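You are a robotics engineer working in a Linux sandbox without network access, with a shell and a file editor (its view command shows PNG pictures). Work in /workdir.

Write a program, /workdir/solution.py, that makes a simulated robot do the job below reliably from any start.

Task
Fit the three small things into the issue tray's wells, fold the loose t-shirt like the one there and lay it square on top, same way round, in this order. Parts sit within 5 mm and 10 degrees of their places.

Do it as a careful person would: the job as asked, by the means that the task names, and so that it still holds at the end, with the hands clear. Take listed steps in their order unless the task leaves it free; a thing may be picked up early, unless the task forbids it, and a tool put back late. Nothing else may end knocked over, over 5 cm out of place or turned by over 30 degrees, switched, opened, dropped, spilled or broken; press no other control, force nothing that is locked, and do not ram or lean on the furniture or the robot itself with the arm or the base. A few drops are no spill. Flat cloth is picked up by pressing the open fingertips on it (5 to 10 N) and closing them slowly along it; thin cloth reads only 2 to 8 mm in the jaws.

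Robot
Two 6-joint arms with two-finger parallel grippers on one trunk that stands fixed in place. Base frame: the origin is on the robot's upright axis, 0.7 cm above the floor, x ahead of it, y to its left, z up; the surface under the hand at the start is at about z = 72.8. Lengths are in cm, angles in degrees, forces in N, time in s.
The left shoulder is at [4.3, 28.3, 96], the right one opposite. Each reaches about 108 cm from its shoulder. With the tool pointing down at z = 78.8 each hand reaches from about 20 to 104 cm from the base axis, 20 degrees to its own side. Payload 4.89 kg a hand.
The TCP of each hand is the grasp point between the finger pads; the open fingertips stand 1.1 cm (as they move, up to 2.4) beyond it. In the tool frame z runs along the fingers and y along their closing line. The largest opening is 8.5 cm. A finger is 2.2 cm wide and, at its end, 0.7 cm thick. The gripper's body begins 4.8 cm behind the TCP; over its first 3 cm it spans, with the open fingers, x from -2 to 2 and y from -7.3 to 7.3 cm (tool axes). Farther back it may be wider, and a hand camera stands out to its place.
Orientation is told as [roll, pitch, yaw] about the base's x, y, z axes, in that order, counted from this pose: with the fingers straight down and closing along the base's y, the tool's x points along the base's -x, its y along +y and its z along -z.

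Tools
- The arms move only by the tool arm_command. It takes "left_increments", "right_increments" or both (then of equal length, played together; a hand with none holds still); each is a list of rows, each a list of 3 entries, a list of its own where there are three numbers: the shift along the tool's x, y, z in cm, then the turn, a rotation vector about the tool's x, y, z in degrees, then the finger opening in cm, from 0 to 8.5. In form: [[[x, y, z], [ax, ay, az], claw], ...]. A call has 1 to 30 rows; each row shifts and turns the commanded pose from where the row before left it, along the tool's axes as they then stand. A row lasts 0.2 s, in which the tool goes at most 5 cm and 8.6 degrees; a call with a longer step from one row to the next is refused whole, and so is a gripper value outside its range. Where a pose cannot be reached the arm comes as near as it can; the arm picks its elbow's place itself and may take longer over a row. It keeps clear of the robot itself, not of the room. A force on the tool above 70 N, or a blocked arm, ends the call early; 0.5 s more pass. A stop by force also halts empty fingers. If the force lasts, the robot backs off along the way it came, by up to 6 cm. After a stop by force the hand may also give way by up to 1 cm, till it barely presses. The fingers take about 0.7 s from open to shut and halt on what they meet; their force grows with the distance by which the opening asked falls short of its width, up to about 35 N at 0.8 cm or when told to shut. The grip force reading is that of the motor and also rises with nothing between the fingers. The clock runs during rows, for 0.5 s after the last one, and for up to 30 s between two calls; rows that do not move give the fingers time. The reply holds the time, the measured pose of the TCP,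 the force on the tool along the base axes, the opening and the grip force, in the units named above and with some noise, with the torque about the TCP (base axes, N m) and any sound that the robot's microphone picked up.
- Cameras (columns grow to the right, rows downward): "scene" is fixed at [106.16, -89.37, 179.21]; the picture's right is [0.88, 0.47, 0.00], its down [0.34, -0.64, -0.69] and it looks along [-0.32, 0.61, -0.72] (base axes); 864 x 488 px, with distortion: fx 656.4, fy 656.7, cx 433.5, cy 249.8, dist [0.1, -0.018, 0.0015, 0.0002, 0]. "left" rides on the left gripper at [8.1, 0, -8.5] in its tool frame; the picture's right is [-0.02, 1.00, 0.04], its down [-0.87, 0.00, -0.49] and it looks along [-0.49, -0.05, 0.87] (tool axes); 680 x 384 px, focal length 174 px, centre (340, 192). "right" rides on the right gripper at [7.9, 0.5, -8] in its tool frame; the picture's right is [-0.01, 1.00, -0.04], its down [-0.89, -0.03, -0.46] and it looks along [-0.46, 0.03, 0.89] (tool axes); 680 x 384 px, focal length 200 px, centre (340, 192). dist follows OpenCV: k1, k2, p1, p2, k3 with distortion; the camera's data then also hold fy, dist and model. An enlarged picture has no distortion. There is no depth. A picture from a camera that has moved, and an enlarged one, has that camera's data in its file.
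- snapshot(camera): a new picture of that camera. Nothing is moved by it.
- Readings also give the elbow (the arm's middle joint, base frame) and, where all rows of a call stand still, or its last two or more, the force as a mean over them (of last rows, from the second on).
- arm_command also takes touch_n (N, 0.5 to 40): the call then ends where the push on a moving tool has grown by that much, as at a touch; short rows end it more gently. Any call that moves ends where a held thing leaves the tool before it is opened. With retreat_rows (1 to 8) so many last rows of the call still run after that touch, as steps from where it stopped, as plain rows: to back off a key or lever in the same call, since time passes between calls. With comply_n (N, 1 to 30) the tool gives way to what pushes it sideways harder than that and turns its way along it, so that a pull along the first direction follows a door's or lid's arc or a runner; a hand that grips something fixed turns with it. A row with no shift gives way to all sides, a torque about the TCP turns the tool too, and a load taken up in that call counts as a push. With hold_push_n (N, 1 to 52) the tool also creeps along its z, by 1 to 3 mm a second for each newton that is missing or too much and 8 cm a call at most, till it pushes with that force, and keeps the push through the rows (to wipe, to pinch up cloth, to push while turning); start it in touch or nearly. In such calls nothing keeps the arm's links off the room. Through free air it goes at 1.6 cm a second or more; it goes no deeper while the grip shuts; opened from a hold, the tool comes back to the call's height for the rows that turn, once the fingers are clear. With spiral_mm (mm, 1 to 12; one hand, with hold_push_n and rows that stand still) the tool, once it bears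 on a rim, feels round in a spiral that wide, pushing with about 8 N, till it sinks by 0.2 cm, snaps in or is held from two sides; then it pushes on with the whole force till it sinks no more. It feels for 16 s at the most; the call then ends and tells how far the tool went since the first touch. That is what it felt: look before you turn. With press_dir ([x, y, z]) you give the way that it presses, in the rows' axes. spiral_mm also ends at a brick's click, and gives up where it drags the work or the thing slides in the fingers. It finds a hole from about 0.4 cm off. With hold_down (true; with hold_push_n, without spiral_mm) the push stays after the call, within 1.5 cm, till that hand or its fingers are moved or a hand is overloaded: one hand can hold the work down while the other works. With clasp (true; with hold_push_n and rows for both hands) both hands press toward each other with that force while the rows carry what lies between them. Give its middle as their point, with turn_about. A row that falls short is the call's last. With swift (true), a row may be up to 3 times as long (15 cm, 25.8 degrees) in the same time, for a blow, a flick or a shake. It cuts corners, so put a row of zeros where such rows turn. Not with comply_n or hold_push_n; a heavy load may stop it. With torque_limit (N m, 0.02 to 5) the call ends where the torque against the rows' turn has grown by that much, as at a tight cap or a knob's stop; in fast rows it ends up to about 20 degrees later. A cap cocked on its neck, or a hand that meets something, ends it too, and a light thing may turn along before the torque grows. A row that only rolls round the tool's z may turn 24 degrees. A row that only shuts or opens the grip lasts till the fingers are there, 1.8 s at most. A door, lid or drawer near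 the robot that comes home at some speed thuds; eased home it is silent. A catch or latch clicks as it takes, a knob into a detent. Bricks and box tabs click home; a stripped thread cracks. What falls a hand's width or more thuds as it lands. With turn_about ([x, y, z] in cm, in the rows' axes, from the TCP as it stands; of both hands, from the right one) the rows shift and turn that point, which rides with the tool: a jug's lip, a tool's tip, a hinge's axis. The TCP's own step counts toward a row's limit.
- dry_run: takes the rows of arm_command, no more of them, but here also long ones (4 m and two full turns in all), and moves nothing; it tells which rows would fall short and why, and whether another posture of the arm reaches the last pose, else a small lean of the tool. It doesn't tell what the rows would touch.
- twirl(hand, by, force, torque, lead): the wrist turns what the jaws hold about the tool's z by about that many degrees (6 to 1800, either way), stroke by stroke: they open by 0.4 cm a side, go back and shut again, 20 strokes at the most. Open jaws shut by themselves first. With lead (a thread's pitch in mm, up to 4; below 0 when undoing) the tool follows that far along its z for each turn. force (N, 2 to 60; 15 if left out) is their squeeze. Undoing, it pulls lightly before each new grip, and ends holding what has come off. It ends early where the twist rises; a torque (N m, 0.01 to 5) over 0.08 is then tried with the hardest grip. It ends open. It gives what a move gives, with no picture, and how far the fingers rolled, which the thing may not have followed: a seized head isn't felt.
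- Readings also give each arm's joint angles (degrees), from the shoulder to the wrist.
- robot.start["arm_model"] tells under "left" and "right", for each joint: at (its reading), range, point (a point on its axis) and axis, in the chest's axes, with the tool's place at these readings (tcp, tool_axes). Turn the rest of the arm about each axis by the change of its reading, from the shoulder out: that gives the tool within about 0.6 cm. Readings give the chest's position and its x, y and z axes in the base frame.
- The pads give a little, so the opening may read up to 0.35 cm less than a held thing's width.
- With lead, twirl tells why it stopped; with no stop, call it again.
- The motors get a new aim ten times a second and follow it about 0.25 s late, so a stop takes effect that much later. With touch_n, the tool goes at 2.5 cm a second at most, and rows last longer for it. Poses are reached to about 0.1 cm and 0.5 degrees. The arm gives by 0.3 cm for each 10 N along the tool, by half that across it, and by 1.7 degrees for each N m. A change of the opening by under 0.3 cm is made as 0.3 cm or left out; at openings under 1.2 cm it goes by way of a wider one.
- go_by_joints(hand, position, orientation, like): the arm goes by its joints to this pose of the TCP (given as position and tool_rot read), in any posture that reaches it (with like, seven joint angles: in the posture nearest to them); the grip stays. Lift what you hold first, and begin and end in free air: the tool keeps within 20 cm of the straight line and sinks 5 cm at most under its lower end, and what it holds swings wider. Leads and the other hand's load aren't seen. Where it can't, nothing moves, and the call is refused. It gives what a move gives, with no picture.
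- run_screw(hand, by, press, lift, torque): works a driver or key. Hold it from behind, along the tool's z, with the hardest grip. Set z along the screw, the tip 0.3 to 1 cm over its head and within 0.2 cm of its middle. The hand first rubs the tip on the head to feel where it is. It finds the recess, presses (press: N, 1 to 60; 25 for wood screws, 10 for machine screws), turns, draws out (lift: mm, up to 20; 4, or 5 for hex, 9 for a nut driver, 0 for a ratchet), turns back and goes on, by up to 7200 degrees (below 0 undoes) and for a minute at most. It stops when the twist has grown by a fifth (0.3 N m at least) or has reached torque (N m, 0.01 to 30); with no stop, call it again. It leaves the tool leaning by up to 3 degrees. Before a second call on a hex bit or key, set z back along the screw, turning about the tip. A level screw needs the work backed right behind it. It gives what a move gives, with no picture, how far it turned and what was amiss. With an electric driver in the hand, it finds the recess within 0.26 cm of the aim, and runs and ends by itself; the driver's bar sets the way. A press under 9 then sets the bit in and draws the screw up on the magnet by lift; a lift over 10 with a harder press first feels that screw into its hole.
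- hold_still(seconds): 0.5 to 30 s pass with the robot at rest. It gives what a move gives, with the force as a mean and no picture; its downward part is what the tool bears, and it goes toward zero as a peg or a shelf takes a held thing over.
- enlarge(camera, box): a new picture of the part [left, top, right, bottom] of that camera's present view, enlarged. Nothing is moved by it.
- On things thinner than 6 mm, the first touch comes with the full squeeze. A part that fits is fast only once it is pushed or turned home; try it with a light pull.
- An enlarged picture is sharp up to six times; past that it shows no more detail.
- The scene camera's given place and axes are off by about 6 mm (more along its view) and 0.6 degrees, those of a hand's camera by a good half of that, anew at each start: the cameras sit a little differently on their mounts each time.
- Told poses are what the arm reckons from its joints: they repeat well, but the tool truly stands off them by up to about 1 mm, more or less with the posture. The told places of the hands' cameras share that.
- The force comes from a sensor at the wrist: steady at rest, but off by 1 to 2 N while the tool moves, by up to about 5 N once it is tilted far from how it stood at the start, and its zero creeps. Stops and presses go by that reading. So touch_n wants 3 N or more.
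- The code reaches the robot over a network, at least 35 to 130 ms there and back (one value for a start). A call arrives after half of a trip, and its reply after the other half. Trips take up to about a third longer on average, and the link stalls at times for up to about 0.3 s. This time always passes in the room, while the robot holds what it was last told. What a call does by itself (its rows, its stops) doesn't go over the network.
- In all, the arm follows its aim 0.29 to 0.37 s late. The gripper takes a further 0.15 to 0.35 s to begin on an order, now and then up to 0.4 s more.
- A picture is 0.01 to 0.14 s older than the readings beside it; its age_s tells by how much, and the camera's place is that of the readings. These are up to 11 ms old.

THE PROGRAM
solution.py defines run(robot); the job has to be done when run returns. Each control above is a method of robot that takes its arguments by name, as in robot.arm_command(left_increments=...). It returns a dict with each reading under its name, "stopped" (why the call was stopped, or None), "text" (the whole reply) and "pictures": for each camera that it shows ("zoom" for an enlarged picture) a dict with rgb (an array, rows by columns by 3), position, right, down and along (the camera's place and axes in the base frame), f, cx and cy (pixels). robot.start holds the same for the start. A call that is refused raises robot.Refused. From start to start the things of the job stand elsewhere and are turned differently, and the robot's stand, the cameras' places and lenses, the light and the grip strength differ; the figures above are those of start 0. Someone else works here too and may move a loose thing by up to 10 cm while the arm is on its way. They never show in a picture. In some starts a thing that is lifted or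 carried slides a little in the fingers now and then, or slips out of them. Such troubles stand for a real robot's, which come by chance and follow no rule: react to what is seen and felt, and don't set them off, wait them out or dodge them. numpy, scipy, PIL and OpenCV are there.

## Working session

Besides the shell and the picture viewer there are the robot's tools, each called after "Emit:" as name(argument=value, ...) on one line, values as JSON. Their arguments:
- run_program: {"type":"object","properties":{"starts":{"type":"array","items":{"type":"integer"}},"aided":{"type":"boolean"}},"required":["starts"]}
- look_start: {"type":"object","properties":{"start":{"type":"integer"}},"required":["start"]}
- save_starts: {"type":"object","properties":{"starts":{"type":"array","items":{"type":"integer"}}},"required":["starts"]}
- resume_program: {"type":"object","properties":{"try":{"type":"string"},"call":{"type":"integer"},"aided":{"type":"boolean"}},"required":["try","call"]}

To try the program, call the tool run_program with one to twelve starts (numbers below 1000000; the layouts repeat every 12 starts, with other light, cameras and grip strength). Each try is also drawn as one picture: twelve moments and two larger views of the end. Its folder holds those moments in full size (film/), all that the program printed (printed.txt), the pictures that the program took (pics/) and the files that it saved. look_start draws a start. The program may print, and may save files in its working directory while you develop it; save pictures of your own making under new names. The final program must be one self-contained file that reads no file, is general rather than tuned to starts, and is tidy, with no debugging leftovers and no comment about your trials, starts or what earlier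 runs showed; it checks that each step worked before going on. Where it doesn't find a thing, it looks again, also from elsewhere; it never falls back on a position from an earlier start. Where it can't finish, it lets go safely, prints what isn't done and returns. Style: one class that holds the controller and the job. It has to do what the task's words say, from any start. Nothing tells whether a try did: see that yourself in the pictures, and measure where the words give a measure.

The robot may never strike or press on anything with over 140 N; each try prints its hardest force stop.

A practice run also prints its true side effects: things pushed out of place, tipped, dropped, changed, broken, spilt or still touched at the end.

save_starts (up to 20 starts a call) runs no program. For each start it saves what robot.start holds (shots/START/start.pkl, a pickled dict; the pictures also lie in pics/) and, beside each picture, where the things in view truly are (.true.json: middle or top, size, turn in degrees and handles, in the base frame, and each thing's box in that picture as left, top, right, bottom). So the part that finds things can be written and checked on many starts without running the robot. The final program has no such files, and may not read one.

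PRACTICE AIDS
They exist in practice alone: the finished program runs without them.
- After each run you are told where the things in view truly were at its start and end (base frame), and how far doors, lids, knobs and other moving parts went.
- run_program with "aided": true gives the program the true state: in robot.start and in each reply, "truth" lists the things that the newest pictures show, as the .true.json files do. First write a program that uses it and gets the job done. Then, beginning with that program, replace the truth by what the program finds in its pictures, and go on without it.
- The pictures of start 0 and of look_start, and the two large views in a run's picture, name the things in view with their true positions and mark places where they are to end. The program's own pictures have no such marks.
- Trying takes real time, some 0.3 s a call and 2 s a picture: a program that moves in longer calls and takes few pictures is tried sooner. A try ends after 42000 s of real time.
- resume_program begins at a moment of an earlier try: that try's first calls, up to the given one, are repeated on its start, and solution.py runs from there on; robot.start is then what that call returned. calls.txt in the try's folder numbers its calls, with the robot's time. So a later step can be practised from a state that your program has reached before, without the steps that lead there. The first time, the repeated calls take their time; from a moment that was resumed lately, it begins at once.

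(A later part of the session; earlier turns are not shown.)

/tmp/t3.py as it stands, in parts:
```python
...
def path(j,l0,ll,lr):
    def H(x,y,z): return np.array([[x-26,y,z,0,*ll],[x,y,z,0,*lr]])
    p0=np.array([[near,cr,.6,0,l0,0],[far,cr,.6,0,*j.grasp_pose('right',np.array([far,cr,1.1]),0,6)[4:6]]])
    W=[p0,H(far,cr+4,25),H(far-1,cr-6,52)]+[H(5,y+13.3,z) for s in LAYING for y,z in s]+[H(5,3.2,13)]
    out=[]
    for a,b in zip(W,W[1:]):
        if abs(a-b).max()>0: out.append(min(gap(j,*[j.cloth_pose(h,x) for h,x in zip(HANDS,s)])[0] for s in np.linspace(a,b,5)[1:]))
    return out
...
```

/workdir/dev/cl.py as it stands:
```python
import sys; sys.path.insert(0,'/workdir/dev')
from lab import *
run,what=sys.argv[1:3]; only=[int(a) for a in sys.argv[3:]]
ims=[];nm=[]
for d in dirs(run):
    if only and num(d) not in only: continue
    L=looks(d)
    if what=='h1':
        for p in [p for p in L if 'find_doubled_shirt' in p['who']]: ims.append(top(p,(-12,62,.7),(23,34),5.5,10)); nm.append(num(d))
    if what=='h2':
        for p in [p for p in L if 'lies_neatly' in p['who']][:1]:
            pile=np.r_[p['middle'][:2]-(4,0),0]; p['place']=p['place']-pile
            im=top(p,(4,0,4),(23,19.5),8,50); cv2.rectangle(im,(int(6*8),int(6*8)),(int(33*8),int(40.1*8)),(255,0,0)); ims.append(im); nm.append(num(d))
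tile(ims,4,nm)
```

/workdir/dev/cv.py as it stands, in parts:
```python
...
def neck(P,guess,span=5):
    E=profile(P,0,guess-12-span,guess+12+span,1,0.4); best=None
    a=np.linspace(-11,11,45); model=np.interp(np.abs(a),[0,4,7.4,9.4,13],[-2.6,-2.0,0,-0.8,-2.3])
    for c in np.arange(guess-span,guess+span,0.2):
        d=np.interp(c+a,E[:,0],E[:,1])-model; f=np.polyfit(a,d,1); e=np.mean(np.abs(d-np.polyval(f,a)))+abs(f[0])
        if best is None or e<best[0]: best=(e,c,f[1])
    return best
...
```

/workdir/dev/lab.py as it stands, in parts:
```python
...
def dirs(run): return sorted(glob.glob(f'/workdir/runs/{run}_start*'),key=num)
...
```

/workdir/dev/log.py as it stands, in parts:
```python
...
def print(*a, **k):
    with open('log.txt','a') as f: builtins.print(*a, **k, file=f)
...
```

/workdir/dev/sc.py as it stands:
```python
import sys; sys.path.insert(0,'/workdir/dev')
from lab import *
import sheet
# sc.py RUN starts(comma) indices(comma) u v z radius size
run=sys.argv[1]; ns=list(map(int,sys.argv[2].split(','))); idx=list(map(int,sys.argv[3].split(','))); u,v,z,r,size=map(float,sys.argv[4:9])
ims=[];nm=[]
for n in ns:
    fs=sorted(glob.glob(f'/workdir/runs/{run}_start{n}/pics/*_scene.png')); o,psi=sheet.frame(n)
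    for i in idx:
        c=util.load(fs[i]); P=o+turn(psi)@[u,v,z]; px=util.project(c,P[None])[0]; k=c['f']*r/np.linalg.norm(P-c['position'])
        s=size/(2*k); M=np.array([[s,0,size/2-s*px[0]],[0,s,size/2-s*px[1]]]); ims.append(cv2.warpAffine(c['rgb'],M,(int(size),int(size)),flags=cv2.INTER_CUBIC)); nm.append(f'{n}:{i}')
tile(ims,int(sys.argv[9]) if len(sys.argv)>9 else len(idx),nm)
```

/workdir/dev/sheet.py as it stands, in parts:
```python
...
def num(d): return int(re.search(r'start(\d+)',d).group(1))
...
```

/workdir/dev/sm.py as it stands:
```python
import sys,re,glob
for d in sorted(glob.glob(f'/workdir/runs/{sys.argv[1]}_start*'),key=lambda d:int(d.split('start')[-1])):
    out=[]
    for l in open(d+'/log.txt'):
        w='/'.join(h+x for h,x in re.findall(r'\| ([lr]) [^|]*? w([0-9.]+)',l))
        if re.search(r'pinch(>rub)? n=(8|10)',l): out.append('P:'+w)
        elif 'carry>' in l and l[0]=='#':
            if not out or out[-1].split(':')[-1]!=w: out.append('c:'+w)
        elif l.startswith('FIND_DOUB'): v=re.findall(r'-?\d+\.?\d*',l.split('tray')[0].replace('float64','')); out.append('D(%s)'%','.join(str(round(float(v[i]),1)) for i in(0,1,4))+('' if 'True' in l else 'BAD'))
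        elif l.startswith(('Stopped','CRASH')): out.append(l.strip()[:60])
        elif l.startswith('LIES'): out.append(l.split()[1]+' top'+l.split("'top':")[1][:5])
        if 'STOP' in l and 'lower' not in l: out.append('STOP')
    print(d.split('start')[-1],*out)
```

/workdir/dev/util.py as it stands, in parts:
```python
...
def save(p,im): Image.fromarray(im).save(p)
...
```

Emit:
run_program(starts=[108,109,110,111,112,113,114,115,116,117,118,119], aided=true)

```text
start 108: the program ran to its end; ended at 240 s after 122 calls; force stops 0; side effects: none; picture: runs/020_start108/film.png
truly, at the start (base frame, cm): log book middle [69.2, 30.0, 73.7], turned -82.0 degrees; earpiece case middle [94.9, -23.9, 74.0], turned -130.0 degrees; torch middle [85.1, -25.2, 77.5], turned -109.0 degrees; yellow t-shirt middle [86.3, 11.0, 73.3], its own corners (two of the hem, then the upper outer ends) [[110.0, 36.6, 73.0], [105.1, -12.9, 73.0], [70.3, -24.4, 73.1], [103.9, 39.1, 73.1]], the middle of its top edge [98.7, 1.0, 73.4], 61% lying open; issue tray middle [85.1, -47.3, 73.9], turned -96.0 degrees; folded yellow t-shirt middle [89.7, -47.7, 74.2]
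truly, at the end (base frame, cm): log book middle [69.2, 30.0, 73.7], turned -82.0 degrees; earpiece case middle [94.4, -14.3, 74.0], turned -172.0 degrees; torch middle [83.8, -14.2, 77.5], turned -180.0 degrees; yellow t-shirt middle [88.3, -48.2, 76.4], its own corners (two of the hem, then the upper outer ends) [[103.4, -50.8, 75.3], [104.1, -51.7, 75.3], [89.9, -42.0, 77.1], [94.0, -52.5, 75.3]], the middle of its top edge [105.3, -50.1, 76.4], 27% lying open; issue tray middle [85.0, -47.3, 73.9], turned -96.0 degrees; folded yellow t-shirt middle [90.2, -48.1, 74.1]

start 109: the program ran to its end; ended at 262 s after 131 calls; force stops 0; side effects: none; picture: runs/020_start109/film.png
truly, at the start (base frame, cm): log book middle [65.4, 26.2, 75.1], turned -97.0 degrees; earpiece case middle [93.4, -15.5, 75.4], turned -85.0 degrees; torch middle [80.3, -20.1, 78.8], turned -106.0 degrees; yellow t-shirt middle [84.3, 16.3, 74.7], its own corners (two of the hem, then the upper outer ends) [[106.5, 43.3, 74.4], [104.5, -6.4, 74.4], [70.4, -19.9, 74.5], [100.2, 45.5, 74.5]], the middle of its top edge [97.3, 7.1, 74.8], 61% lying open; issue tray middle [86.6, -41.9, 75.3], turned -92.0 degrees; folded yellow t-shirt middle [91.2, -42.1, 75.5]
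truly, at the end (base frame, cm): log book middle [65.4, 26.2, 75.1], turned -97.0 degrees; earpiece case middle [92.7, -8.4, 75.4], turned -117.0 degrees; torch middle [78.6, -8.9, 78.8], turned -176.0 degrees; yellow t-shirt middle [90.1, -43.0, 77.7], its own corners (two of the hem, then the upper outer ends) [[104.5, -45.0, 76.7], [104.6, -49.2, 76.6], [91.6, -36.3, 78.2], [96.1, -49.7, 76.6]], the middle of its top edge [106.5, -44.8, 78.5], 26% lying open; issue tray middle [86.6, -42.2, 75.3], turned -92.0 degrees; folded yellow t-shirt middle [92.0, -42.6, 75.5]

start 110: the program ran to its end; ended at 264 s after 131 calls; force stops 0; side effects: none; picture: runs/020_start110/film.png
truly, at the start (base frame, cm): log book middle [66.8, 20.0, 74.4], turned -89.0 degrees; earpiece case middle [89.8, -24.7, 74.7], turned -105.0 degrees; torch middle [82.9, -30.4, 78.1], turned -94.0 degrees; yellow t-shirt middle [85.5, 6.4, 73.9], its own corners (two of the hem, then the upper outer ends) [[110.6, 30.7, 73.7], [103.0, -18.4, 73.7], [67.6, -28.0, 73.8], [104.7, 33.6, 73.8]], the middle of its top edge [97.4, -4.3, 74.1], 61% lying open
truly, at the end (base frame, cm): log book middle [66.8, 20.0, 74.4], turned -89.0 degrees; earpiece case middle [89.9, -18.7, 74.7], turned -136.0 degrees; torch middle [82.8, -18.8, 78.1], turned -166.0 degrees; yellow t-shirt middle [84.7, -52.5, 76.8], its own corners (two of the hem, then the upper outer ends) [[100.7, -54.3, 76.0], [98.9, -60.4, 75.9], [86.5, -47.3, 76.7], [90.5, -58.9, 75.9]], the middle of its top edge [101.2, -56.1, 76.5], 28% lying open; issue tray middle [81.1, -51.6, 74.6], turned -99.0 degrees; folded yellow t-shirt middle [86.4, -52.6, 74.8]

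start 111: the program ran to its end; ended at 242 s after 113 calls; force stops 0; side effects: none; picture: runs/020_start111/film.png
truly, at the start (base frame, cm): log book middle [70.0, 30.8, 74.4], turned -92.0 degrees; earpiece case middle [93.0, -20.7, 74.7], turned -58.0 degrees; torch middle [85.4, -22.4, 78.1], turned -106.0 degrees; yellow t-shirt middle [86.6, 10.9, 73.9], its own corners (two of the hem, then the upper outer ends) [[109.6, 37.2, 73.7], [106.1, -12.4, 73.7], [71.6, -24.8, 73.8], [103.4, 39.5, 73.8]], the middle of its top edge [99.3, 1.2, 74.1], 61% lying open; issue tray middle [87.0, -47.4, 74.6], turned -94.0 degrees
truly, at the end (base frame, cm): log book middle [70.0, 30.8, 74.4], turned -92.0 degrees; earpiece case middle [92.4, -13.5, 74.7], turned -86.0 degrees; torch middle [84.4, -14.2, 78.1], turned -159.0 degrees; yellow t-shirt middle [90.7, -48.0, 77.0], its own corners (two of the hem, then the upper outer ends) [[107.6, -47.6, 76.0], [105.4, -55.5, 75.9], [93.2, -41.6, 77.7], [95.9, -53.5, 75.9]], the middle of its top edge [106.4, -50.6, 76.5], 26% lying open; issue tray middle [87.2, -47.2, 74.6], turned -94.0 degrees; folded yellow t-shirt middle [92.2, -47.8, 74.8]; new speaker middle [80.2, 53.2, 74.1], turned -141.0 degrees

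start 112: the program ran to its end; ended at 245 s after 122 calls; force stops 0; side effects: none; picture: runs/020_start112/film.png
truly, at the start (base frame, cm): log book middle [65.4, 29.3, 73.5], turned -78.0 degrees; earpiece case middle [95.2, -19.6, 73.8], turned -79.0 degrees; torch middle [86.1, -20.9, 77.3], turned -125.0 degrees; yellow t-shirt middle [85.5, 14.5, 73.1], its own corners (two of the hem, then the upper outer ends) [[107.2, 41.9, 72.8], [106.1, -7.8, 72.8], [72.2, -21.9, 72.9], [100.9, 43.9, 72.9]], the middle of its top edge [98.6, 5.5, 73.2], 61% lying open
truly, at the end (base frame, cm): log book middle [65.4, 29.3, 73.5], turned -78.0 degrees; earpiece case middle [94.1, -10.2, 73.8], turned -124.0 degrees; torch middle [85.2, -10.9, 77.3], turned 175.0 degrees; yellow t-shirt middle [92.0, -44.6, 76.0], its own corners (two of the hem, then the upper outer ends) [[108.4, -43.2, 75.1], [105.5, -50.1, 75.1], [93.0, -38.0, 75.9], [96.9, -50.8, 75.0]], the middle of its top edge [106.6, -46.9, 76.3], 26% lying open; issue tray middle [88.6, -44.1, 73.7], turned -92.0 degrees; folded yellow t-shirt middle [93.9, -44.4, 73.9]

start 113: the program ran to its end; ended at 256 s after 122 calls; force stops 0; side effects: none; picture: runs/020_start113/film.png
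truly, at the start (base frame, cm): log book middle [65.9, 7.2, 74.6], turned -101.0 degrees; earpiece case middle [82.2, -30.7, 74.9], turned -97.0 degrees; torch middle [89.7, -25.3, 78.3], turned -100.0 degrees; yellow t-shirt middle [85.1, 3.6, 74.2], its own corners (two of the hem, then the upper outer ends) [[110.1, 28.0, 73.9], [102.6, -21.2, 73.9], [67.2, -30.8, 74.0], [104.1, 30.8, 74.0]], the middle of its top edge [97.0, -7.1, 74.3], 61% lying open; issue tray middle [80.8, -54.5, 74.8], turned -99.0 degrees; folded yellow t-shirt middle [85.4, -55.2, 75.0]
truly, at the end (base frame, cm): log book middle [65.9, 7.2, 74.6], turned -101.0 degrees; earpiece case middle [82.5, -20.7, 74.9], turned -139.0 degrees; torch middle [89.7, -22.7, 78.3], turned -117.0 degrees; yellow t-shirt middle [84.1, -56.1, 77.3], its own corners (two of the hem, then the upper outer ends) [[98.9, -59.0, 76.2], [99.3, -63.4, 76.2], [85.2, -51.5, 77.4], [89.6, -61.1, 76.1]], the middle of its top edge [101.2, -58.5, 76.6], 27% lying open; issue tray middle [80.7, -54.7, 74.8], turned -99.0 degrees; folded yellow t-shirt middle [86.0, -55.8, 75.0]

start 114: the program ran to its end; ended at 241 s after 113 calls; force stops 0; side effects: none; picture: runs/020_start114/film.png
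truly, at the start (base frame, cm): log book middle [66.4, 18.5, 73.7], turned -77.0 degrees; earpiece case middle [87.8, -23.5, 74.0], turned -66.0 degrees; torch middle [93.2, -14.6, 77.4], turned -78.0 degrees; yellow t-shirt middle [85.9, 11.2, 73.2], its own corners (two of the hem, then the upper outer ends) [[108.6, 37.7, 72.9], [105.7, -11.9, 72.9], [71.3, -24.8, 73.0], [102.4, 40.0, 73.0]], the middle of its top edge [98.7, 1.6, 73.4], 61% lying open; issue tray middle [87.0, -47.1, 73.9], turned -93.0 degrees; new speaker middle [88.4, 56.6, 73.4], turned -77.0 degrees
truly, at the end (base frame, cm): log book middle [66.4, 18.5, 73.7], turned -77.0 degrees; earpiece case middle [87.2, -13.5, 74.0], turned -114.0 degrees; torch middle [93.2, -14.6, 77.4], turned -78.0 degrees; yellow t-shirt middle [90.1, -47.7, 76.2], its own corners (two of the hem, then the upper outer ends) [[107.7, -46.5, 75.2], [104.7, -53.1, 75.2], [91.2, -42.5, 76.1], [94.5, -54.3, 75.2]], the middle of its top edge [106.3, -48.5, 75.9], 26% lying open; issue tray middle [87.0, -47.3, 73.9], turned -94.0 degrees; folded yellow t-shirt middle [92.1, -47.7, 74.1]

start 115: the program ran to its end; ended at 251 s after 127 calls; force stops 0; side effects: none; picture: runs/020_start115/film.png
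truly, at the start (base frame, cm): log book middle [69.7, 28.1, 75.2], turned -89.0 degrees; earpiece case middle [92.0, -15.0, 75.5], turned -90.0 degrees; torch middle [85.8, -22.8, 79.0], turned -71.0 degrees; yellow t-shirt middle [85.8, 12.8, 74.8], its own corners (two of the hem, then the upper outer ends) [[108.4, 39.4, 74.5], [105.6, -10.3, 74.5], [71.3, -23.2, 74.6], [102.2, 41.6, 74.6]], the middle of its top edge [98.6, 3.3, 74.9], 61% lying open; issue tray middle [87.0, -45.5, 75.4], turned -93.0 degrees; folded yellow t-shirt middle [91.6, -45.7, 75.7]
truly, at the end (base frame, cm): log book middle [69.7, 28.1, 75.2], turned -89.0 degrees; earpiece case middle [91.9, -12.0, 75.5], turned -102.0 degrees; torch middle [84.5, -12.7, 79.0], turned -140.0 degrees; yellow t-shirt middle [91.0, -46.0, 77.7], its own corners (two of the hem, then the upper outer ends) [[110.4, -42.7, 76.7], [105.1, -49.9, 76.8], [92.1, -39.8, 77.6], [95.4, -51.1, 76.7]], the middle of its top edge [106.0, -47.5, 77.4], 27% lying open; issue tray middle [87.2, -45.6, 75.4], turned -93.0 degrees; folded yellow t-shirt middle [92.6, -46.1, 75.6]

start 116: the program ran to its end; ended at 217 s after 113 calls; force stops 0; side effects: none; picture: runs/020_start116/film.png
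truly, at the start (base frame, cm): log book middle [66.2, 16.4, 74.5], turned -117.0 degrees; earpiece case middle [83.2, -26.8, 74.8], turned -80.0 degrees; torch middle [91.2, -20.8, 78.2], turned -84.0 degrees; yellow t-shirt middle [84.6, 6.1, 74.0], its own corners (two of the hem, then the upper outer ends) [[108.9, 31.3, 73.7], [102.9, -18.1, 73.7], [67.9, -28.9, 73.9], [102.8, 33.9, 73.9]], the middle of its top edge [96.8, -4.2, 74.2], 61% lying open; issue tray middle [82.2, -52.1, 74.7], turned -97.0 degrees
truly, at the end (base frame, cm): log book middle [66.2, 16.4, 74.5], turned -117.0 degrees; earpiece case middle [83.1, -18.3, 74.8], turned -119.0 degrees; torch middle [91.1, -20.2, 78.2], turned -85.0 degrees; yellow t-shirt middle [85.9, -53.3, 77.0], its own corners (two of the hem, then the upper outer ends) [[103.3, -54.7, 76.0], [101.0, -60.3, 76.0], [87.7, -47.3, 76.8], [90.5, -59.5, 76.0]], the middle of its top edge [102.8, -56.0, 77.1], 28% lying open; issue tray middle [82.3, -52.4, 74.7], turned -98.0 degrees; folded yellow t-shirt middle [87.5, -53.2, 74.9]

start 117: the program ran to its end; ended at 250 s after 122 calls; force stops 0; side effects: none; picture: runs/020_start117/film.png
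truly, at the start (base frame, cm): log book middle [69.5, 24.8, 74.1], turned -126.0 degrees; earpiece case middle [94.9, -26.3, 74.4], turned -85.0 degrees; torch middle [85.6, -25.4, 77.8], turned -62.0 degrees; yellow t-shirt middle [87.0, 9.9, 73.6], its own corners (two of the hem, then the upper outer ends) [[111.1, 35.2, 73.3], [105.4, -14.3, 73.3], [70.4, -25.2, 73.4], [105.0, 37.7, 73.4]], the middle of its top edge [99.2, -0.3, 73.8], 61% lying open; issue tray middle [84.8, -48.4, 74.3], turned -97.0 degrees
truly, at the end (base frame, cm): log book middle [69.5, 24.8, 74.1], turned -126.0 degrees; earpiece case middle [94.8, -15.3, 74.4], turned -132.0 degrees; torch middle [84.6, -15.2, 77.8], turned -118.0 degrees; yellow t-shirt middle [88.7, -49.8, 76.7], its own corners (two of the hem, then the upper outer ends) [[103.3, -53.0, 75.6], [102.9, -57.0, 75.6], [90.7, -44.1, 76.5], [95.3, -56.0, 75.6]], the middle of its top edge [103.4, -53.5, 76.0], 27% lying open; issue tray middle [85.1, -48.4, 74.3], turned -97.0 degrees; folded yellow t-shirt middle [90.5, -49.3, 74.5]

start 118: the program ran to its end; ended at 248 s after 122 calls; force stops 0; side effects: none; picture: runs/020_start118/film.png
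truly, at the start (base frame, cm): log book middle [67.1, 31.0, 73.8], turned -67.0 degrees; earpiece case middle [91.8, -23.4, 74.1], turned -97.0 degrees; torch middle [92.1, -15.6, 77.5], turned -111.0 degrees; yellow t-shirt middle [85.5, 12.1, 73.3], its own corners (two of the hem, then the upper outer ends) [[108.2, 38.7, 73.0], [105.2, -11.0, 73.0], [70.8, -23.7, 73.2], [102.0, 40.9, 73.2]], the middle of its top edge [98.3, 2.6, 73.5], 61% lying open; issue tray middle [86.4, -46.1, 74.0], turned -94.0 degrees; folded yellow t-shirt middle [91.0, -46.4, 74.2]
truly, at the end (base frame, cm): log book middle [67.1, 31.0, 73.8], turned -67.0 degrees; earpiece case middle [88.1, -12.6, 74.1], turned -147.0 degrees; torch middle [92.7, -12.7, 77.5], turned -134.0 degrees; yellow t-shirt middle [90.1, -47.1, 76.3], its own corners (two of the hem, then the upper outer ends) [[108.4, -46.8, 75.3], [104.5, -52.0, 75.3], [91.3, -40.6, 76.3], [94.7, -53.8, 75.3]], the middle of its top edge [106.0, -48.4, 76.8], 27% lying open; issue tray middle [86.3, -46.2, 74.0], turned -94.0 degrees; folded yellow t-shirt middle [91.5, -46.7, 74.2]

start 119: the program ran to its end; ended at 258 s after 131 calls; force stops 0; side effects: none; picture: runs/020_start119/film.png
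truly, at the start (base frame, cm): log book middle [63.8, 29.1, 74.6], turned -67.0 degrees; earpiece case middle [91.1, -9.7, 74.9], turned -97.0 degrees; torch middle [83.7, -13.4, 78.4], turned -67.0 degrees; yellow t-shirt middle [83.7, 21.4, 74.2], its own corners (two of the hem, then the upper outer ends) [[103.5, 50.1, 73.9], [105.7, 0.4, 73.9], [72.8, -15.9, 74.0], [97.1, 51.7, 74.0]], the middle of its top edge [97.4, 13.2, 74.3], 61% lying open
truly, at the end (base frame, cm): log book middle [63.8, 29.1, 74.6], turned -67.0 degrees; earpiece case middle [90.0, -2.9, 74.9], turned -128.0 degrees; torch middle [81.4, -3.9, 78.4], turned -128.0 degrees; yellow t-shirt middle [94.4, -37.1, 77.1], its own corners (two of the hem, then the upper outer ends) [[110.3, -36.0, 76.2], [108.2, -44.4, 76.0], [95.5, -31.0, 77.0], [99.9, -40.9, 76.1]], the middle of its top edge [110.9, -38.5, 76.4], 28% lying open; issue tray middle [90.7, -36.6, 74.8], turned -88.0 degrees; folded yellow t-shirt middle [96.1, -36.5, 75.0]
```

```bash
cd /workdir; cat > dev/lay.py <<'E'
import sys; sys.path.insert(0,'/workdir/dev')
from lab import *
R={}
for d in dirs(sys.argv[1]):
    out=[]
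    for l in open(d+'/log.txt'):
        if l.startswith('LAY'):
            v=int(l.split()[1]); co,neck,hem=eval('('+l[l.index('['):l.rindex(']')+1].replace('] [','],[')+')')
            C=np.array(co); m=C.mean(0); C=np.array([C[np.argmax((C-m)@s)] for s in ((-1,-1),(1,-1),(1,1),(-1,1))])
            out.append(f"v{v} NL{C[3,0]:5.1f},{C[3,1]:4.1f} FL{C[2,1]:4.1f} n{neck[1]:4.1f}"); R.setdefault(v,[]).append(np.r_[C.ravel(),neck,hem])
    print(num(d),' | '.join(out))
for v in sorted(R): print(v,len(R[v]),'mean',np.mean(R[v],0).round(1),'\n      sd',np.std(R[v],0).round(1))
E
python3 dev/lay.py 020; python3 dev/cl.py 020 h2
```

```text
108 v1 NL -7.9,15.1 FL10.9 n-0.7 | v0 NL -9.3,14.2 FL 9.8 n-1.0 | v3 NL-11.1,13.7 FL10.3 n-0.6 | v2 NL -9.8,15.1 FL 9.8 n-1.0 | v0 NL -9.8,14.5 FL 9.6 n-1.0 | v1 NL-10.0,14.2 FL 9.8 n-0.5
109 v1 NL-11.8,10.8 FL13.3 n-0.5 | v0 NL-10.8,11.1 FL12.7 n-0.8 | v3 NL-11.6,10.4 FL13.7 n-0.2 | v2 NL-11.6,11.1 FL13.4 n-0.9 | v0 NL-11.4,11.2 FL13.3 n-1.0 | v1 NL-11.5,11.0 FL12.9 n-1.4
110 v1 NL-12.4,13.1 FL13.7 n-2.0 | v0 NL-12.0,13.5 FL13.3 n-1.9 | v3 NL-13.6,12.7 FL15.3 n-0.5 | v2 NL-12.4,13.3 FL14.0 n-1.7 | v0 NL-12.3,13.2 FL13.8 n-1.6 | v1 NL-12.5,13.1 FL13.8 n-1.1
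111 v1 NL -7.7,14.9 FL12.6 n-0.2 | v0 NL-12.6,10.9 FL12.2 n-0.8 | v3 NL-11.6,13.3 FL13.1 n-0.2 | v2 NL-10.7,14.0 FL12.6 n-1.0 | v0 NL-11.9,13.2 FL12.4 n-1.1 | v1 NL-12.0,13.0 FL12.1 n-2.0
112 v1 NL-11.5,14.1 FL13.0 n-2.3 | v0 NL-11.1,14.0 FL12.5 n-1.8 | v3 NL-12.5,13.2 FL13.9 n-1.6 | v2 NL-11.4,13.6 FL11.9 n-2.3 | v0 NL-11.9,13.0 FL13.0 n-2.1 | v1 NL-11.7,13.5 FL12.6 n-2.3
113 v1 NL-13.7, 7.2 FL11.8 n 0.7 | v0 NL-13.5, 7.3 FL10.4 n 0.0 | v3 NL-14.3, 7.1 FL11.9 n 0.9 | v2 NL-13.1, 8.8 FL14.0 n-0.4 | v0 NL-13.2, 9.3 FL15.0 n-0.3 | v1 NL-13.8, 8.2 FL14.1 n-0.2
114 v1 NL-12.9,10.7 FL12.3 n 0.8 | v0 NL-13.1,11.1 FL12.4 n 0.4 | v3 NL-14.0,11.4 FL14.1 n 1.1 | v2 NL-12.7,12.3 FL12.2 n 0.2 | v0 NL-13.0,12.2 FL12.2 n 0.1 | v1 NL-13.1,12.5 FL12.6 n 0.2
115 v1 NL-11.0,11.4 FL12.0 n-0.5 | v0 NL-11.3,12.6 FL12.0 n-1.0 | v3 NL-12.3,11.9 FL13.4 n-0.4 | v2 NL-11.3,12.8 FL13.1 n-1.0 | v0 NL-11.2,12.8 FL13.0 n-1.0 | v1 NL-11.5,12.7 FL12.9 n-0.6
116 v1 NL-11.1,13.5 FL12.6 n-0.3 | v0 NL-11.8,13.5 FL12.6 n-0.5 | v3 NL-12.9,13.2 FL15.6 n 0.0 | v2 NL-12.1,13.3 FL12.0 n-0.5 | v0 NL-12.2,13.5 FL12.4 n-0.4 | v1 NL-12.4,13.2 FL13.9 n-0.6
117 v1 NL-10.9,14.3 FL13.2 n 0.0 | v0 NL-11.8,13.5 FL13.2 n-0.4 | v3 NL-11.8,13.4 FL14.7 n 0.0 | v2 NL-10.9,13.4 FL12.9 n-0.9 | v0 NL-10.9,13.4 FL12.7 n-0.4 | v1 NL-11.0,13.2 FL12.4 n-2.5
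118 v1 NL-11.2,12.4 FL12.0 n 0.7 | v0 NL-11.4,12.9 FL12.0 n 0.3 | v3 NL-12.7,12.0 FL12.3 n 0.7 | v2 NL-11.4,13.2 FL11.6 n 0.4 | v0 NL-11.6,12.6 FL12.3 n 0.7 | v1 NL-11.3,12.8 FL10.9 n-0.6
119 v1 NL-11.8,13.7 FL 9.7 n-1.5 | v0 NL-12.0,13.5 FL13.2 n-1.9 | v3 NL-13.5,13.2 FL14.4 n-1.9 | v2 NL-12.3,14.0 FL13.4 n-1.9 | v0 NL-11.9,13.8 FL13.3 n-1.8 | v1 NL-12.1,13.7 FL13.5 n-2.5
0 24 mean [-12.7 -11.3  19.5 -11.2  19.6  12.5 -11.8  12.5  19.3  -0.8  18.8   0.4] 
      sd [0.3 0.4 0.4 0.3 1.2 1.2 1.  1.6 0.5 0.8 1.5 2. ]
1 24 mean [-12.3 -12.4  19.5 -11.1  19.4  12.4 -11.5  12.6  18.5  -0.8  19.    0.6] 
      sd [0.6 0.8 0.3 0.4 1.1 1.2 1.4 1.9 0.9 1.  1.4 1.9]
2 12 mean [-12.4 -12.   19.5 -11.2  19.6  12.6 -11.6  12.9  19.4  -0.9  18.8   0.4] 
      sd [0.6 0.8 0.4 0.5 1.3 1.1 0.9 1.5 0.4 0.8 1.5 1.9]
3 12 mean [-12.2 -12.9  19.6 -11.   18.1  13.6 -12.7  12.1  18.5  -0.2  18.1   1. ] 
      sd [0.7 0.7 0.3 0.4 1.2 1.4 1.  1.8 0.7 0.9 1.4 2. ]
```

View /workdir/pics/o.png

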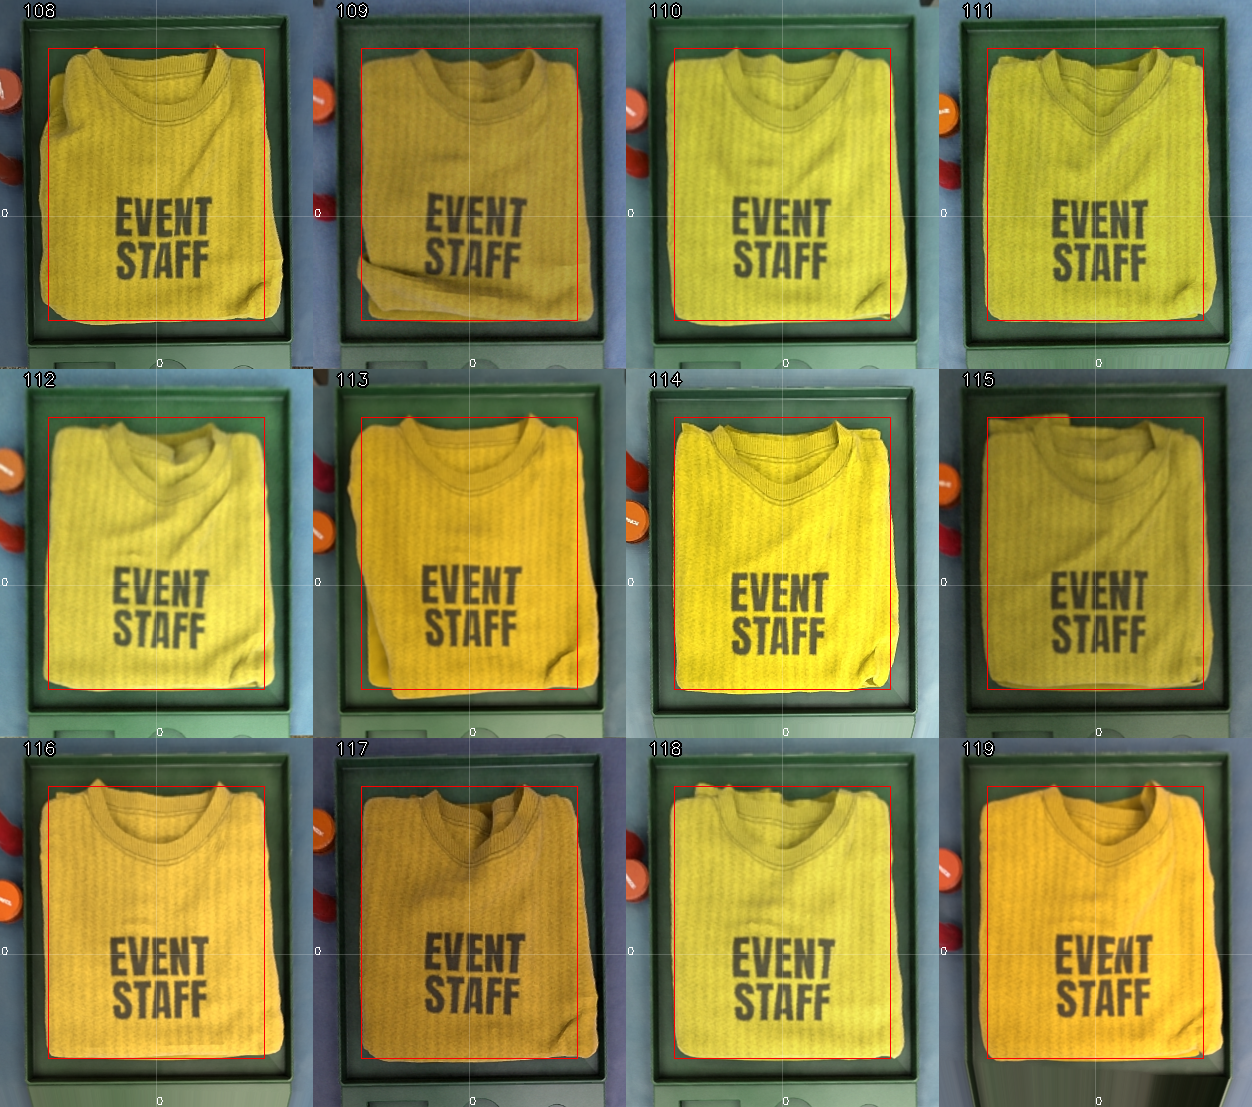

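```bash
cd /workdir; ls runs/020_start113/pics/*_scene.png | wc -l; python3 dev/sm.py 020 | cut -c1-150; python3 dev/sc.py 020 113,109,114 5,6,9,18 -12 18 12 24 380; cp pics/o.png pics/o2.png; python3 dev/cl.py 020 h1
```

```text
23
108 P:l0.32/r0.35 D(5.9,62.1,-28.6) P:l0.73/r0.59 c:l0.66/r0.59 c:l0.63/r0.59 c:l0.59/r0.59 c:l0.53/r0.59 True top 7.0,
109 P:l0.35/r0.45 c:l0.35/r0.4 D(6.2,62.2,-28.0) P:l0.8/r0.72 c:l0.77/r0.67 c:l0.72/r0.67 c:l0.72/r0.64 c:l0.72/r0.67 c:l0.72/r0.64 c:l0.72/r0.67 c:l0
110 P:l0.35/r0.35 c:l0.32/r0.35 D(6.3,62.1,-28.0) P:l0.8/r0.64 c:l0.77/r0.61 c:l0.72/r0.61 c:l0.67/r0.61 True top 6.2,
111 P:l0.16/r0.4 c:l0.16/r0.36 D(5.8,61.7,-28.2) P:l0.72/r0.72 c:l0.68/r0.68 c:l0.64/r0.68 c:l0.6/r0.68 True top 6.2,
112 P:l0.18/r0.33 D(6.6,62.6,-27.6) P:l0.7/r0.7 c:l0.67/r0.63 c:l0.63/r0.63 True top 6.2,
113 P:l0.29/r0.4 c:l0.29/r0.35 D(6.2,62.0,-28.2) P:l1.08/r0.68 c:l0.99/r0.64 c:l0.88/r0.64 c:l0.79/r0.64 c:l0.77/r0.64 c:l0.4/r0.64 c:l0.35/r0.64 c:l0
114 P:l0.23/r0.31 D(6.6,61.9,-27.2) P:l0.7/r0.66 c:l0.62/r0.62 c:l0.59/r0.62 c:l0.51/r0.62 c:l0.47/r0.62 True top 6.2,
115 P:l0.63/r0.49 P:l0.32 c:l0.28/r0.45 D(6.3,62.0,-27.4) P:l0.84/r0.8 c:l0.73/r0.73 c:l0.66/r0.73 c:l0.63/r0.73 c:l0.59/r0.73 c:l0.49/r0.73 True top 
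116 P:l0.29/r0.35 c:l0.24/r0.35 D(6.1,62.4,-28.0) P:l0.79/r0.79 c:l0.73/r0.77 c:l0.68/r0.77 c:l0.64/r0.77 c:l0.59/r0.77 c:l0.53/r0.77 c:l0.48/r0.77 c:
117 P:l0.29/r0.35 c:l0.29/r0.33 D(6.3,61.8,-28.2) P:l0.79/r0.73 c:l0.73/r0.68 c:l0.68/r0.68 True top 7.0,
118 P:l0.28/r0.35 c:l0.28/r0.32 D(6.0,61.8,-28.0) P:l0.77/r0.63 c:l0.73/r0.63 c:l0.66/r0.59 c:l0.66/r0.63 c:l0.66/r0.59 c:l0.63/r0.59 True top 5.5,
119 P:l0.36/r0.36 D(6.7,62.1,-27.6) P:l0.76/r0.76 c:l0.72/r0.68 c:l0.68/r0.68 c:l0.72/r0.68 c:l0.68/r0.68 True top 6.8,
```

View /workdir/pics/o2.png

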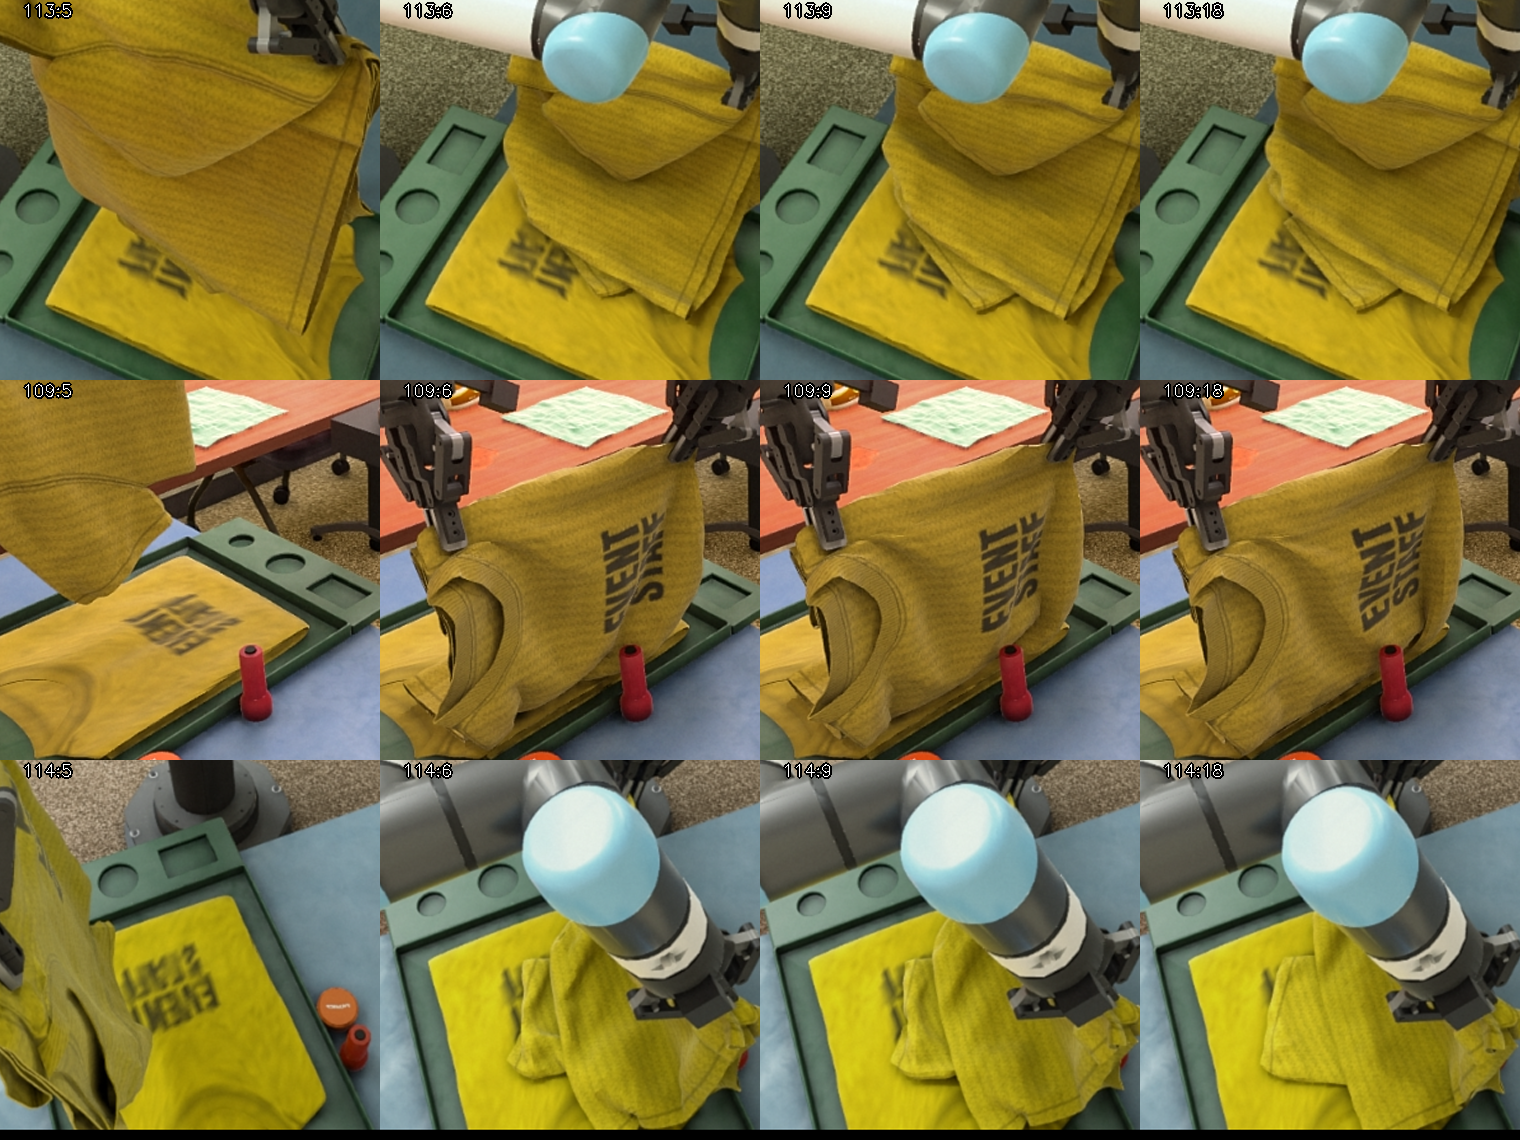

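View /workdir/pics/o.png

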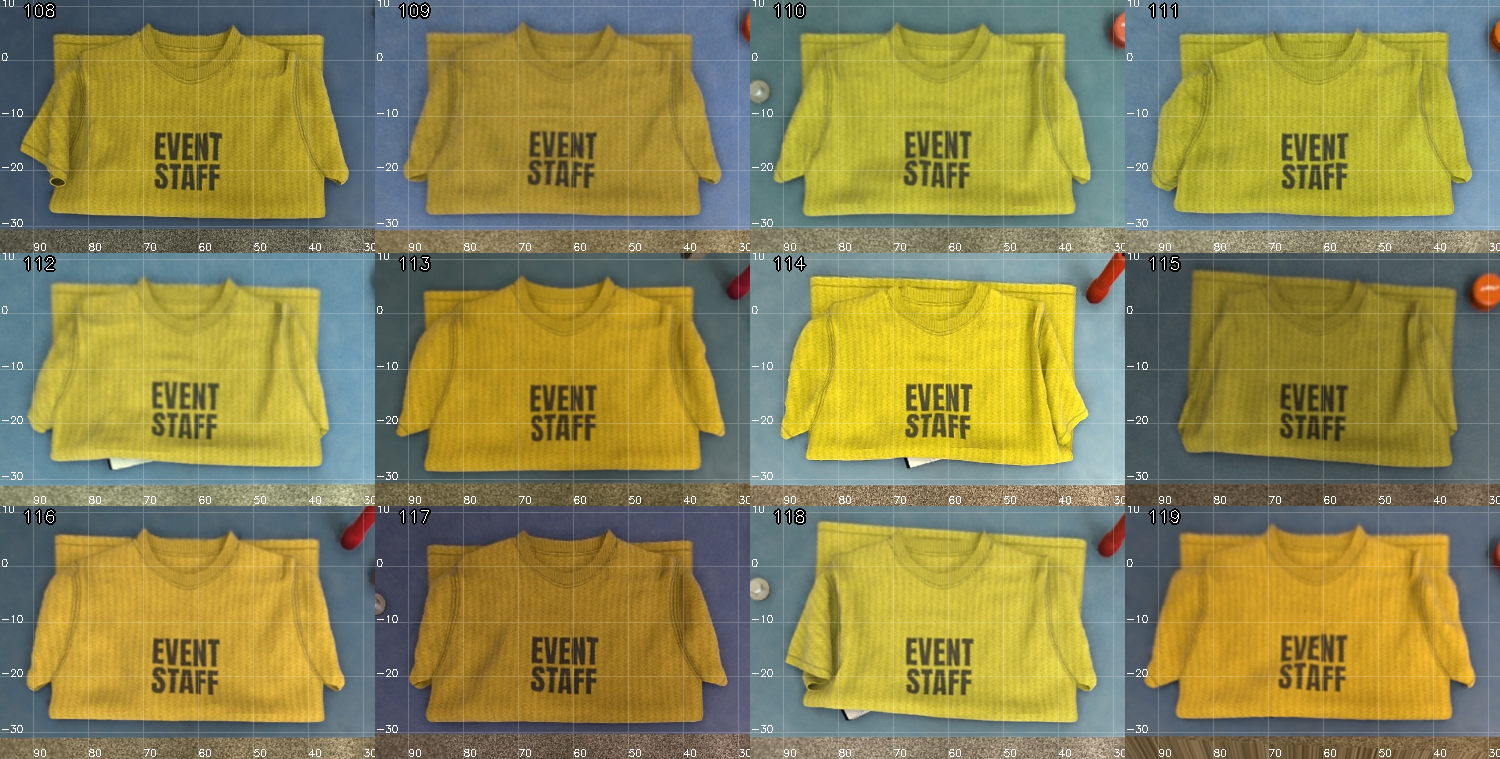

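```bash
cd /workdir; ls runs | cut -c1-3 | uniq -c | tr '\n' ' '; for r in 014 015 016 017; do echo $r $(ls -d runs/${r}_* | sed 's/.*start//' | tr '\n' ' '); grep -h -A2 "^LAYING" $(ls -d runs/${r}_* | head -1)/solution.py; done; python3 dev/cl.py 017 h2; cp pics/o.png pics/o2.png; python3 dev/cl.py 016 h2; python3 - <<'E'
from PIL import Image
a,b=Image.open('/workdir/pics/o.png'),Image.open('/workdir/pics/o2.png')
o=Image.new('RGB',(a.width+b.width,max(a.height,b.height))); o.paste(a,(0,0)); o.paste(b,(a.width,0)); o=o.resize((int(o.width*.62),int(o.height*.62)),Image.LANCZOS); o.save('/workdir/pics/o.png')
E
```

```text
      1 002       1 003       6 004       8 007      12 008      12 009      12 010      12 011      12 012      12 013      12 014      12 015      12 016      12 017      12 018      12 019      12 020 014 12 16 38 39 43 45 49 58 77 78 80 83
LAYING = ([(10, 55), (-7.5, 54), (-7.5, 54), (-7.5, 54)], [(-1.2, 45), (15.3, 27.5)],
          [(2.8, 19.5), (-6.2, 11), (-10.8, 5.5)])
SHEETS = {2: (0.25, 0.5), 4: (0.63, 1.3)}  # what the jaws read with so many sheets pinched
--
LAYING=[B,C,A][ORDER.index(START)%3]
def carry(s,*a,**k):
    try: IssueTrayJob.carry(s,*a,**k)
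015 12 16 38 39 43 45 49 58 77 78 80 83
LAYING = ([(10, 55), (-7.5, 54), (-7.5, 54), (-7.5, 54)], [(-1.2, 45), (15.3, 27.5)],
          [(2.8, 19.5), (-6.2, 11), (-10.8, 5.5)])
SHEETS = {2: (0.25, 0.5), 4: (0.63, 1.3)}  # what the jaws read with so many sheets pinched
--
LAYING=[B,C,A][ORDER.index(START)%3]
def carry(s,*a,**k):
    try: IssueTrayJob.carry(s,*a,**k)
016 0 1 10 11 2 3 4 5 6 7 8 9
LAYING = ([(10, 55), (-7.5, 54), (-7.5, 54), (-7.5, 54)], [(-1.2, 45), (15.3, 27.5)],
          [(2.8, 19.5), (-6.2, 11), (-10.8, 5.5)])
SHEETS = {2: (0.25, 0.5), 4: (0.63, 1.3)}  # what the jaws read with so many sheets pinched
017 84 85 86 87 88 89 90 91 92 93 94 95
LAYING = ([(10, 54.3), (-8.5, 53.3), (-8.5, 53.3), (-8.5, 53.3)], [(-2.4, 44.3), (14.7, 26.3)],
          [(2.7, 18.7), (-5.8, 10.7), (-10.1, 5.3)])
# For so many sheets: the push that gathers them, and the least and the most that the jaws read on them.Traceback (most recent call last):
  File "/workdir/dev/cl.py", line 14, in <module>
    tile(ims,4,nm)
    ~~~~^^^^^^^^^^
  File "/workdir/dev/sheet.py", line 20, in tile
    h=max(i.shape[0] for i in ims); w=max(i.shape[1] for i in ims); rows=-(-len(ims)//cols); W=np.zeros((h*rows,w*cols,3),np.uint8)
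ValueError: max() iterable argument is empty
```

View /workdir/pics/o.png

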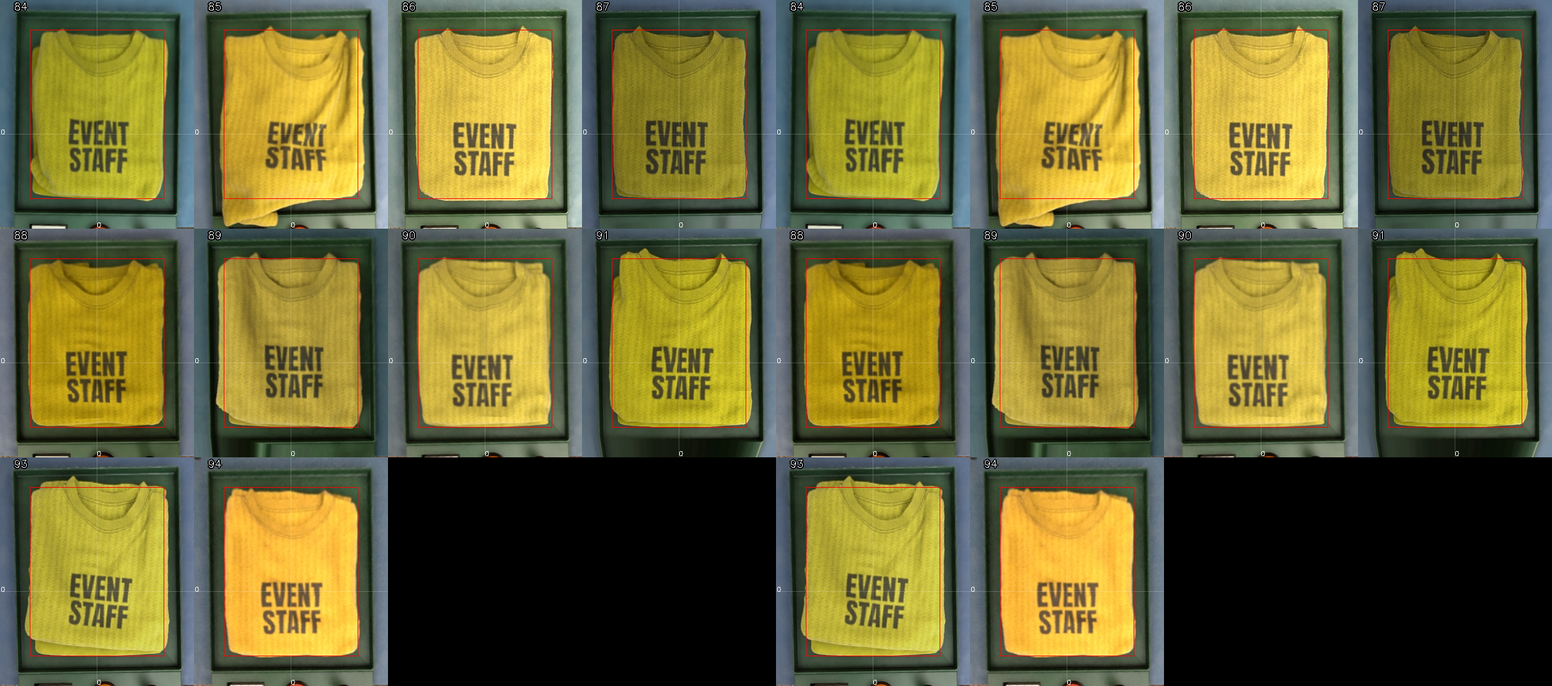

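```bash
cd /workdir; grep -l "resume\|'state'" dev/*.py; sed -n '104,112p' runs/019_start113/calls.txt | cut -c1-150; ls runs/019_start113/look*.pkl | tail -6; grep -h "FIND_PILE" runs/019_start113/log.txt | cut -c1-100
```

```text
dev/fake2.py
dev/lab.py
104 167.0 s arm_command
105 168.1 s arm_command
106 177.9 s arm_command
107 181.3 s arm_command
108 181.4 s snapshot
109 185.7 s arm_command
110 185.8 s snapshot
111 189.4 s arm_command
112 189.5 s snapshot
runs/019_start113/look078.pkl
runs/019_start113/look092.pkl
runs/019_start113/look101.pkl
runs/019_start113/look103.pkl
runs/019_start113/look125.pkl
runs/019_start113/look135.pkl
FIND_PILE [ 80.6 -53.6  73.3  -9. ] tray [0. 0. 0. 0.] true [ 80.8 -54.5  73.7 -99.    0. ]
FIND_PILE [-10.63  13.42  -0.     0.78] tray [-11.03  13.42  -0.     0.78] true [-10.95  13.35  -0.0
```

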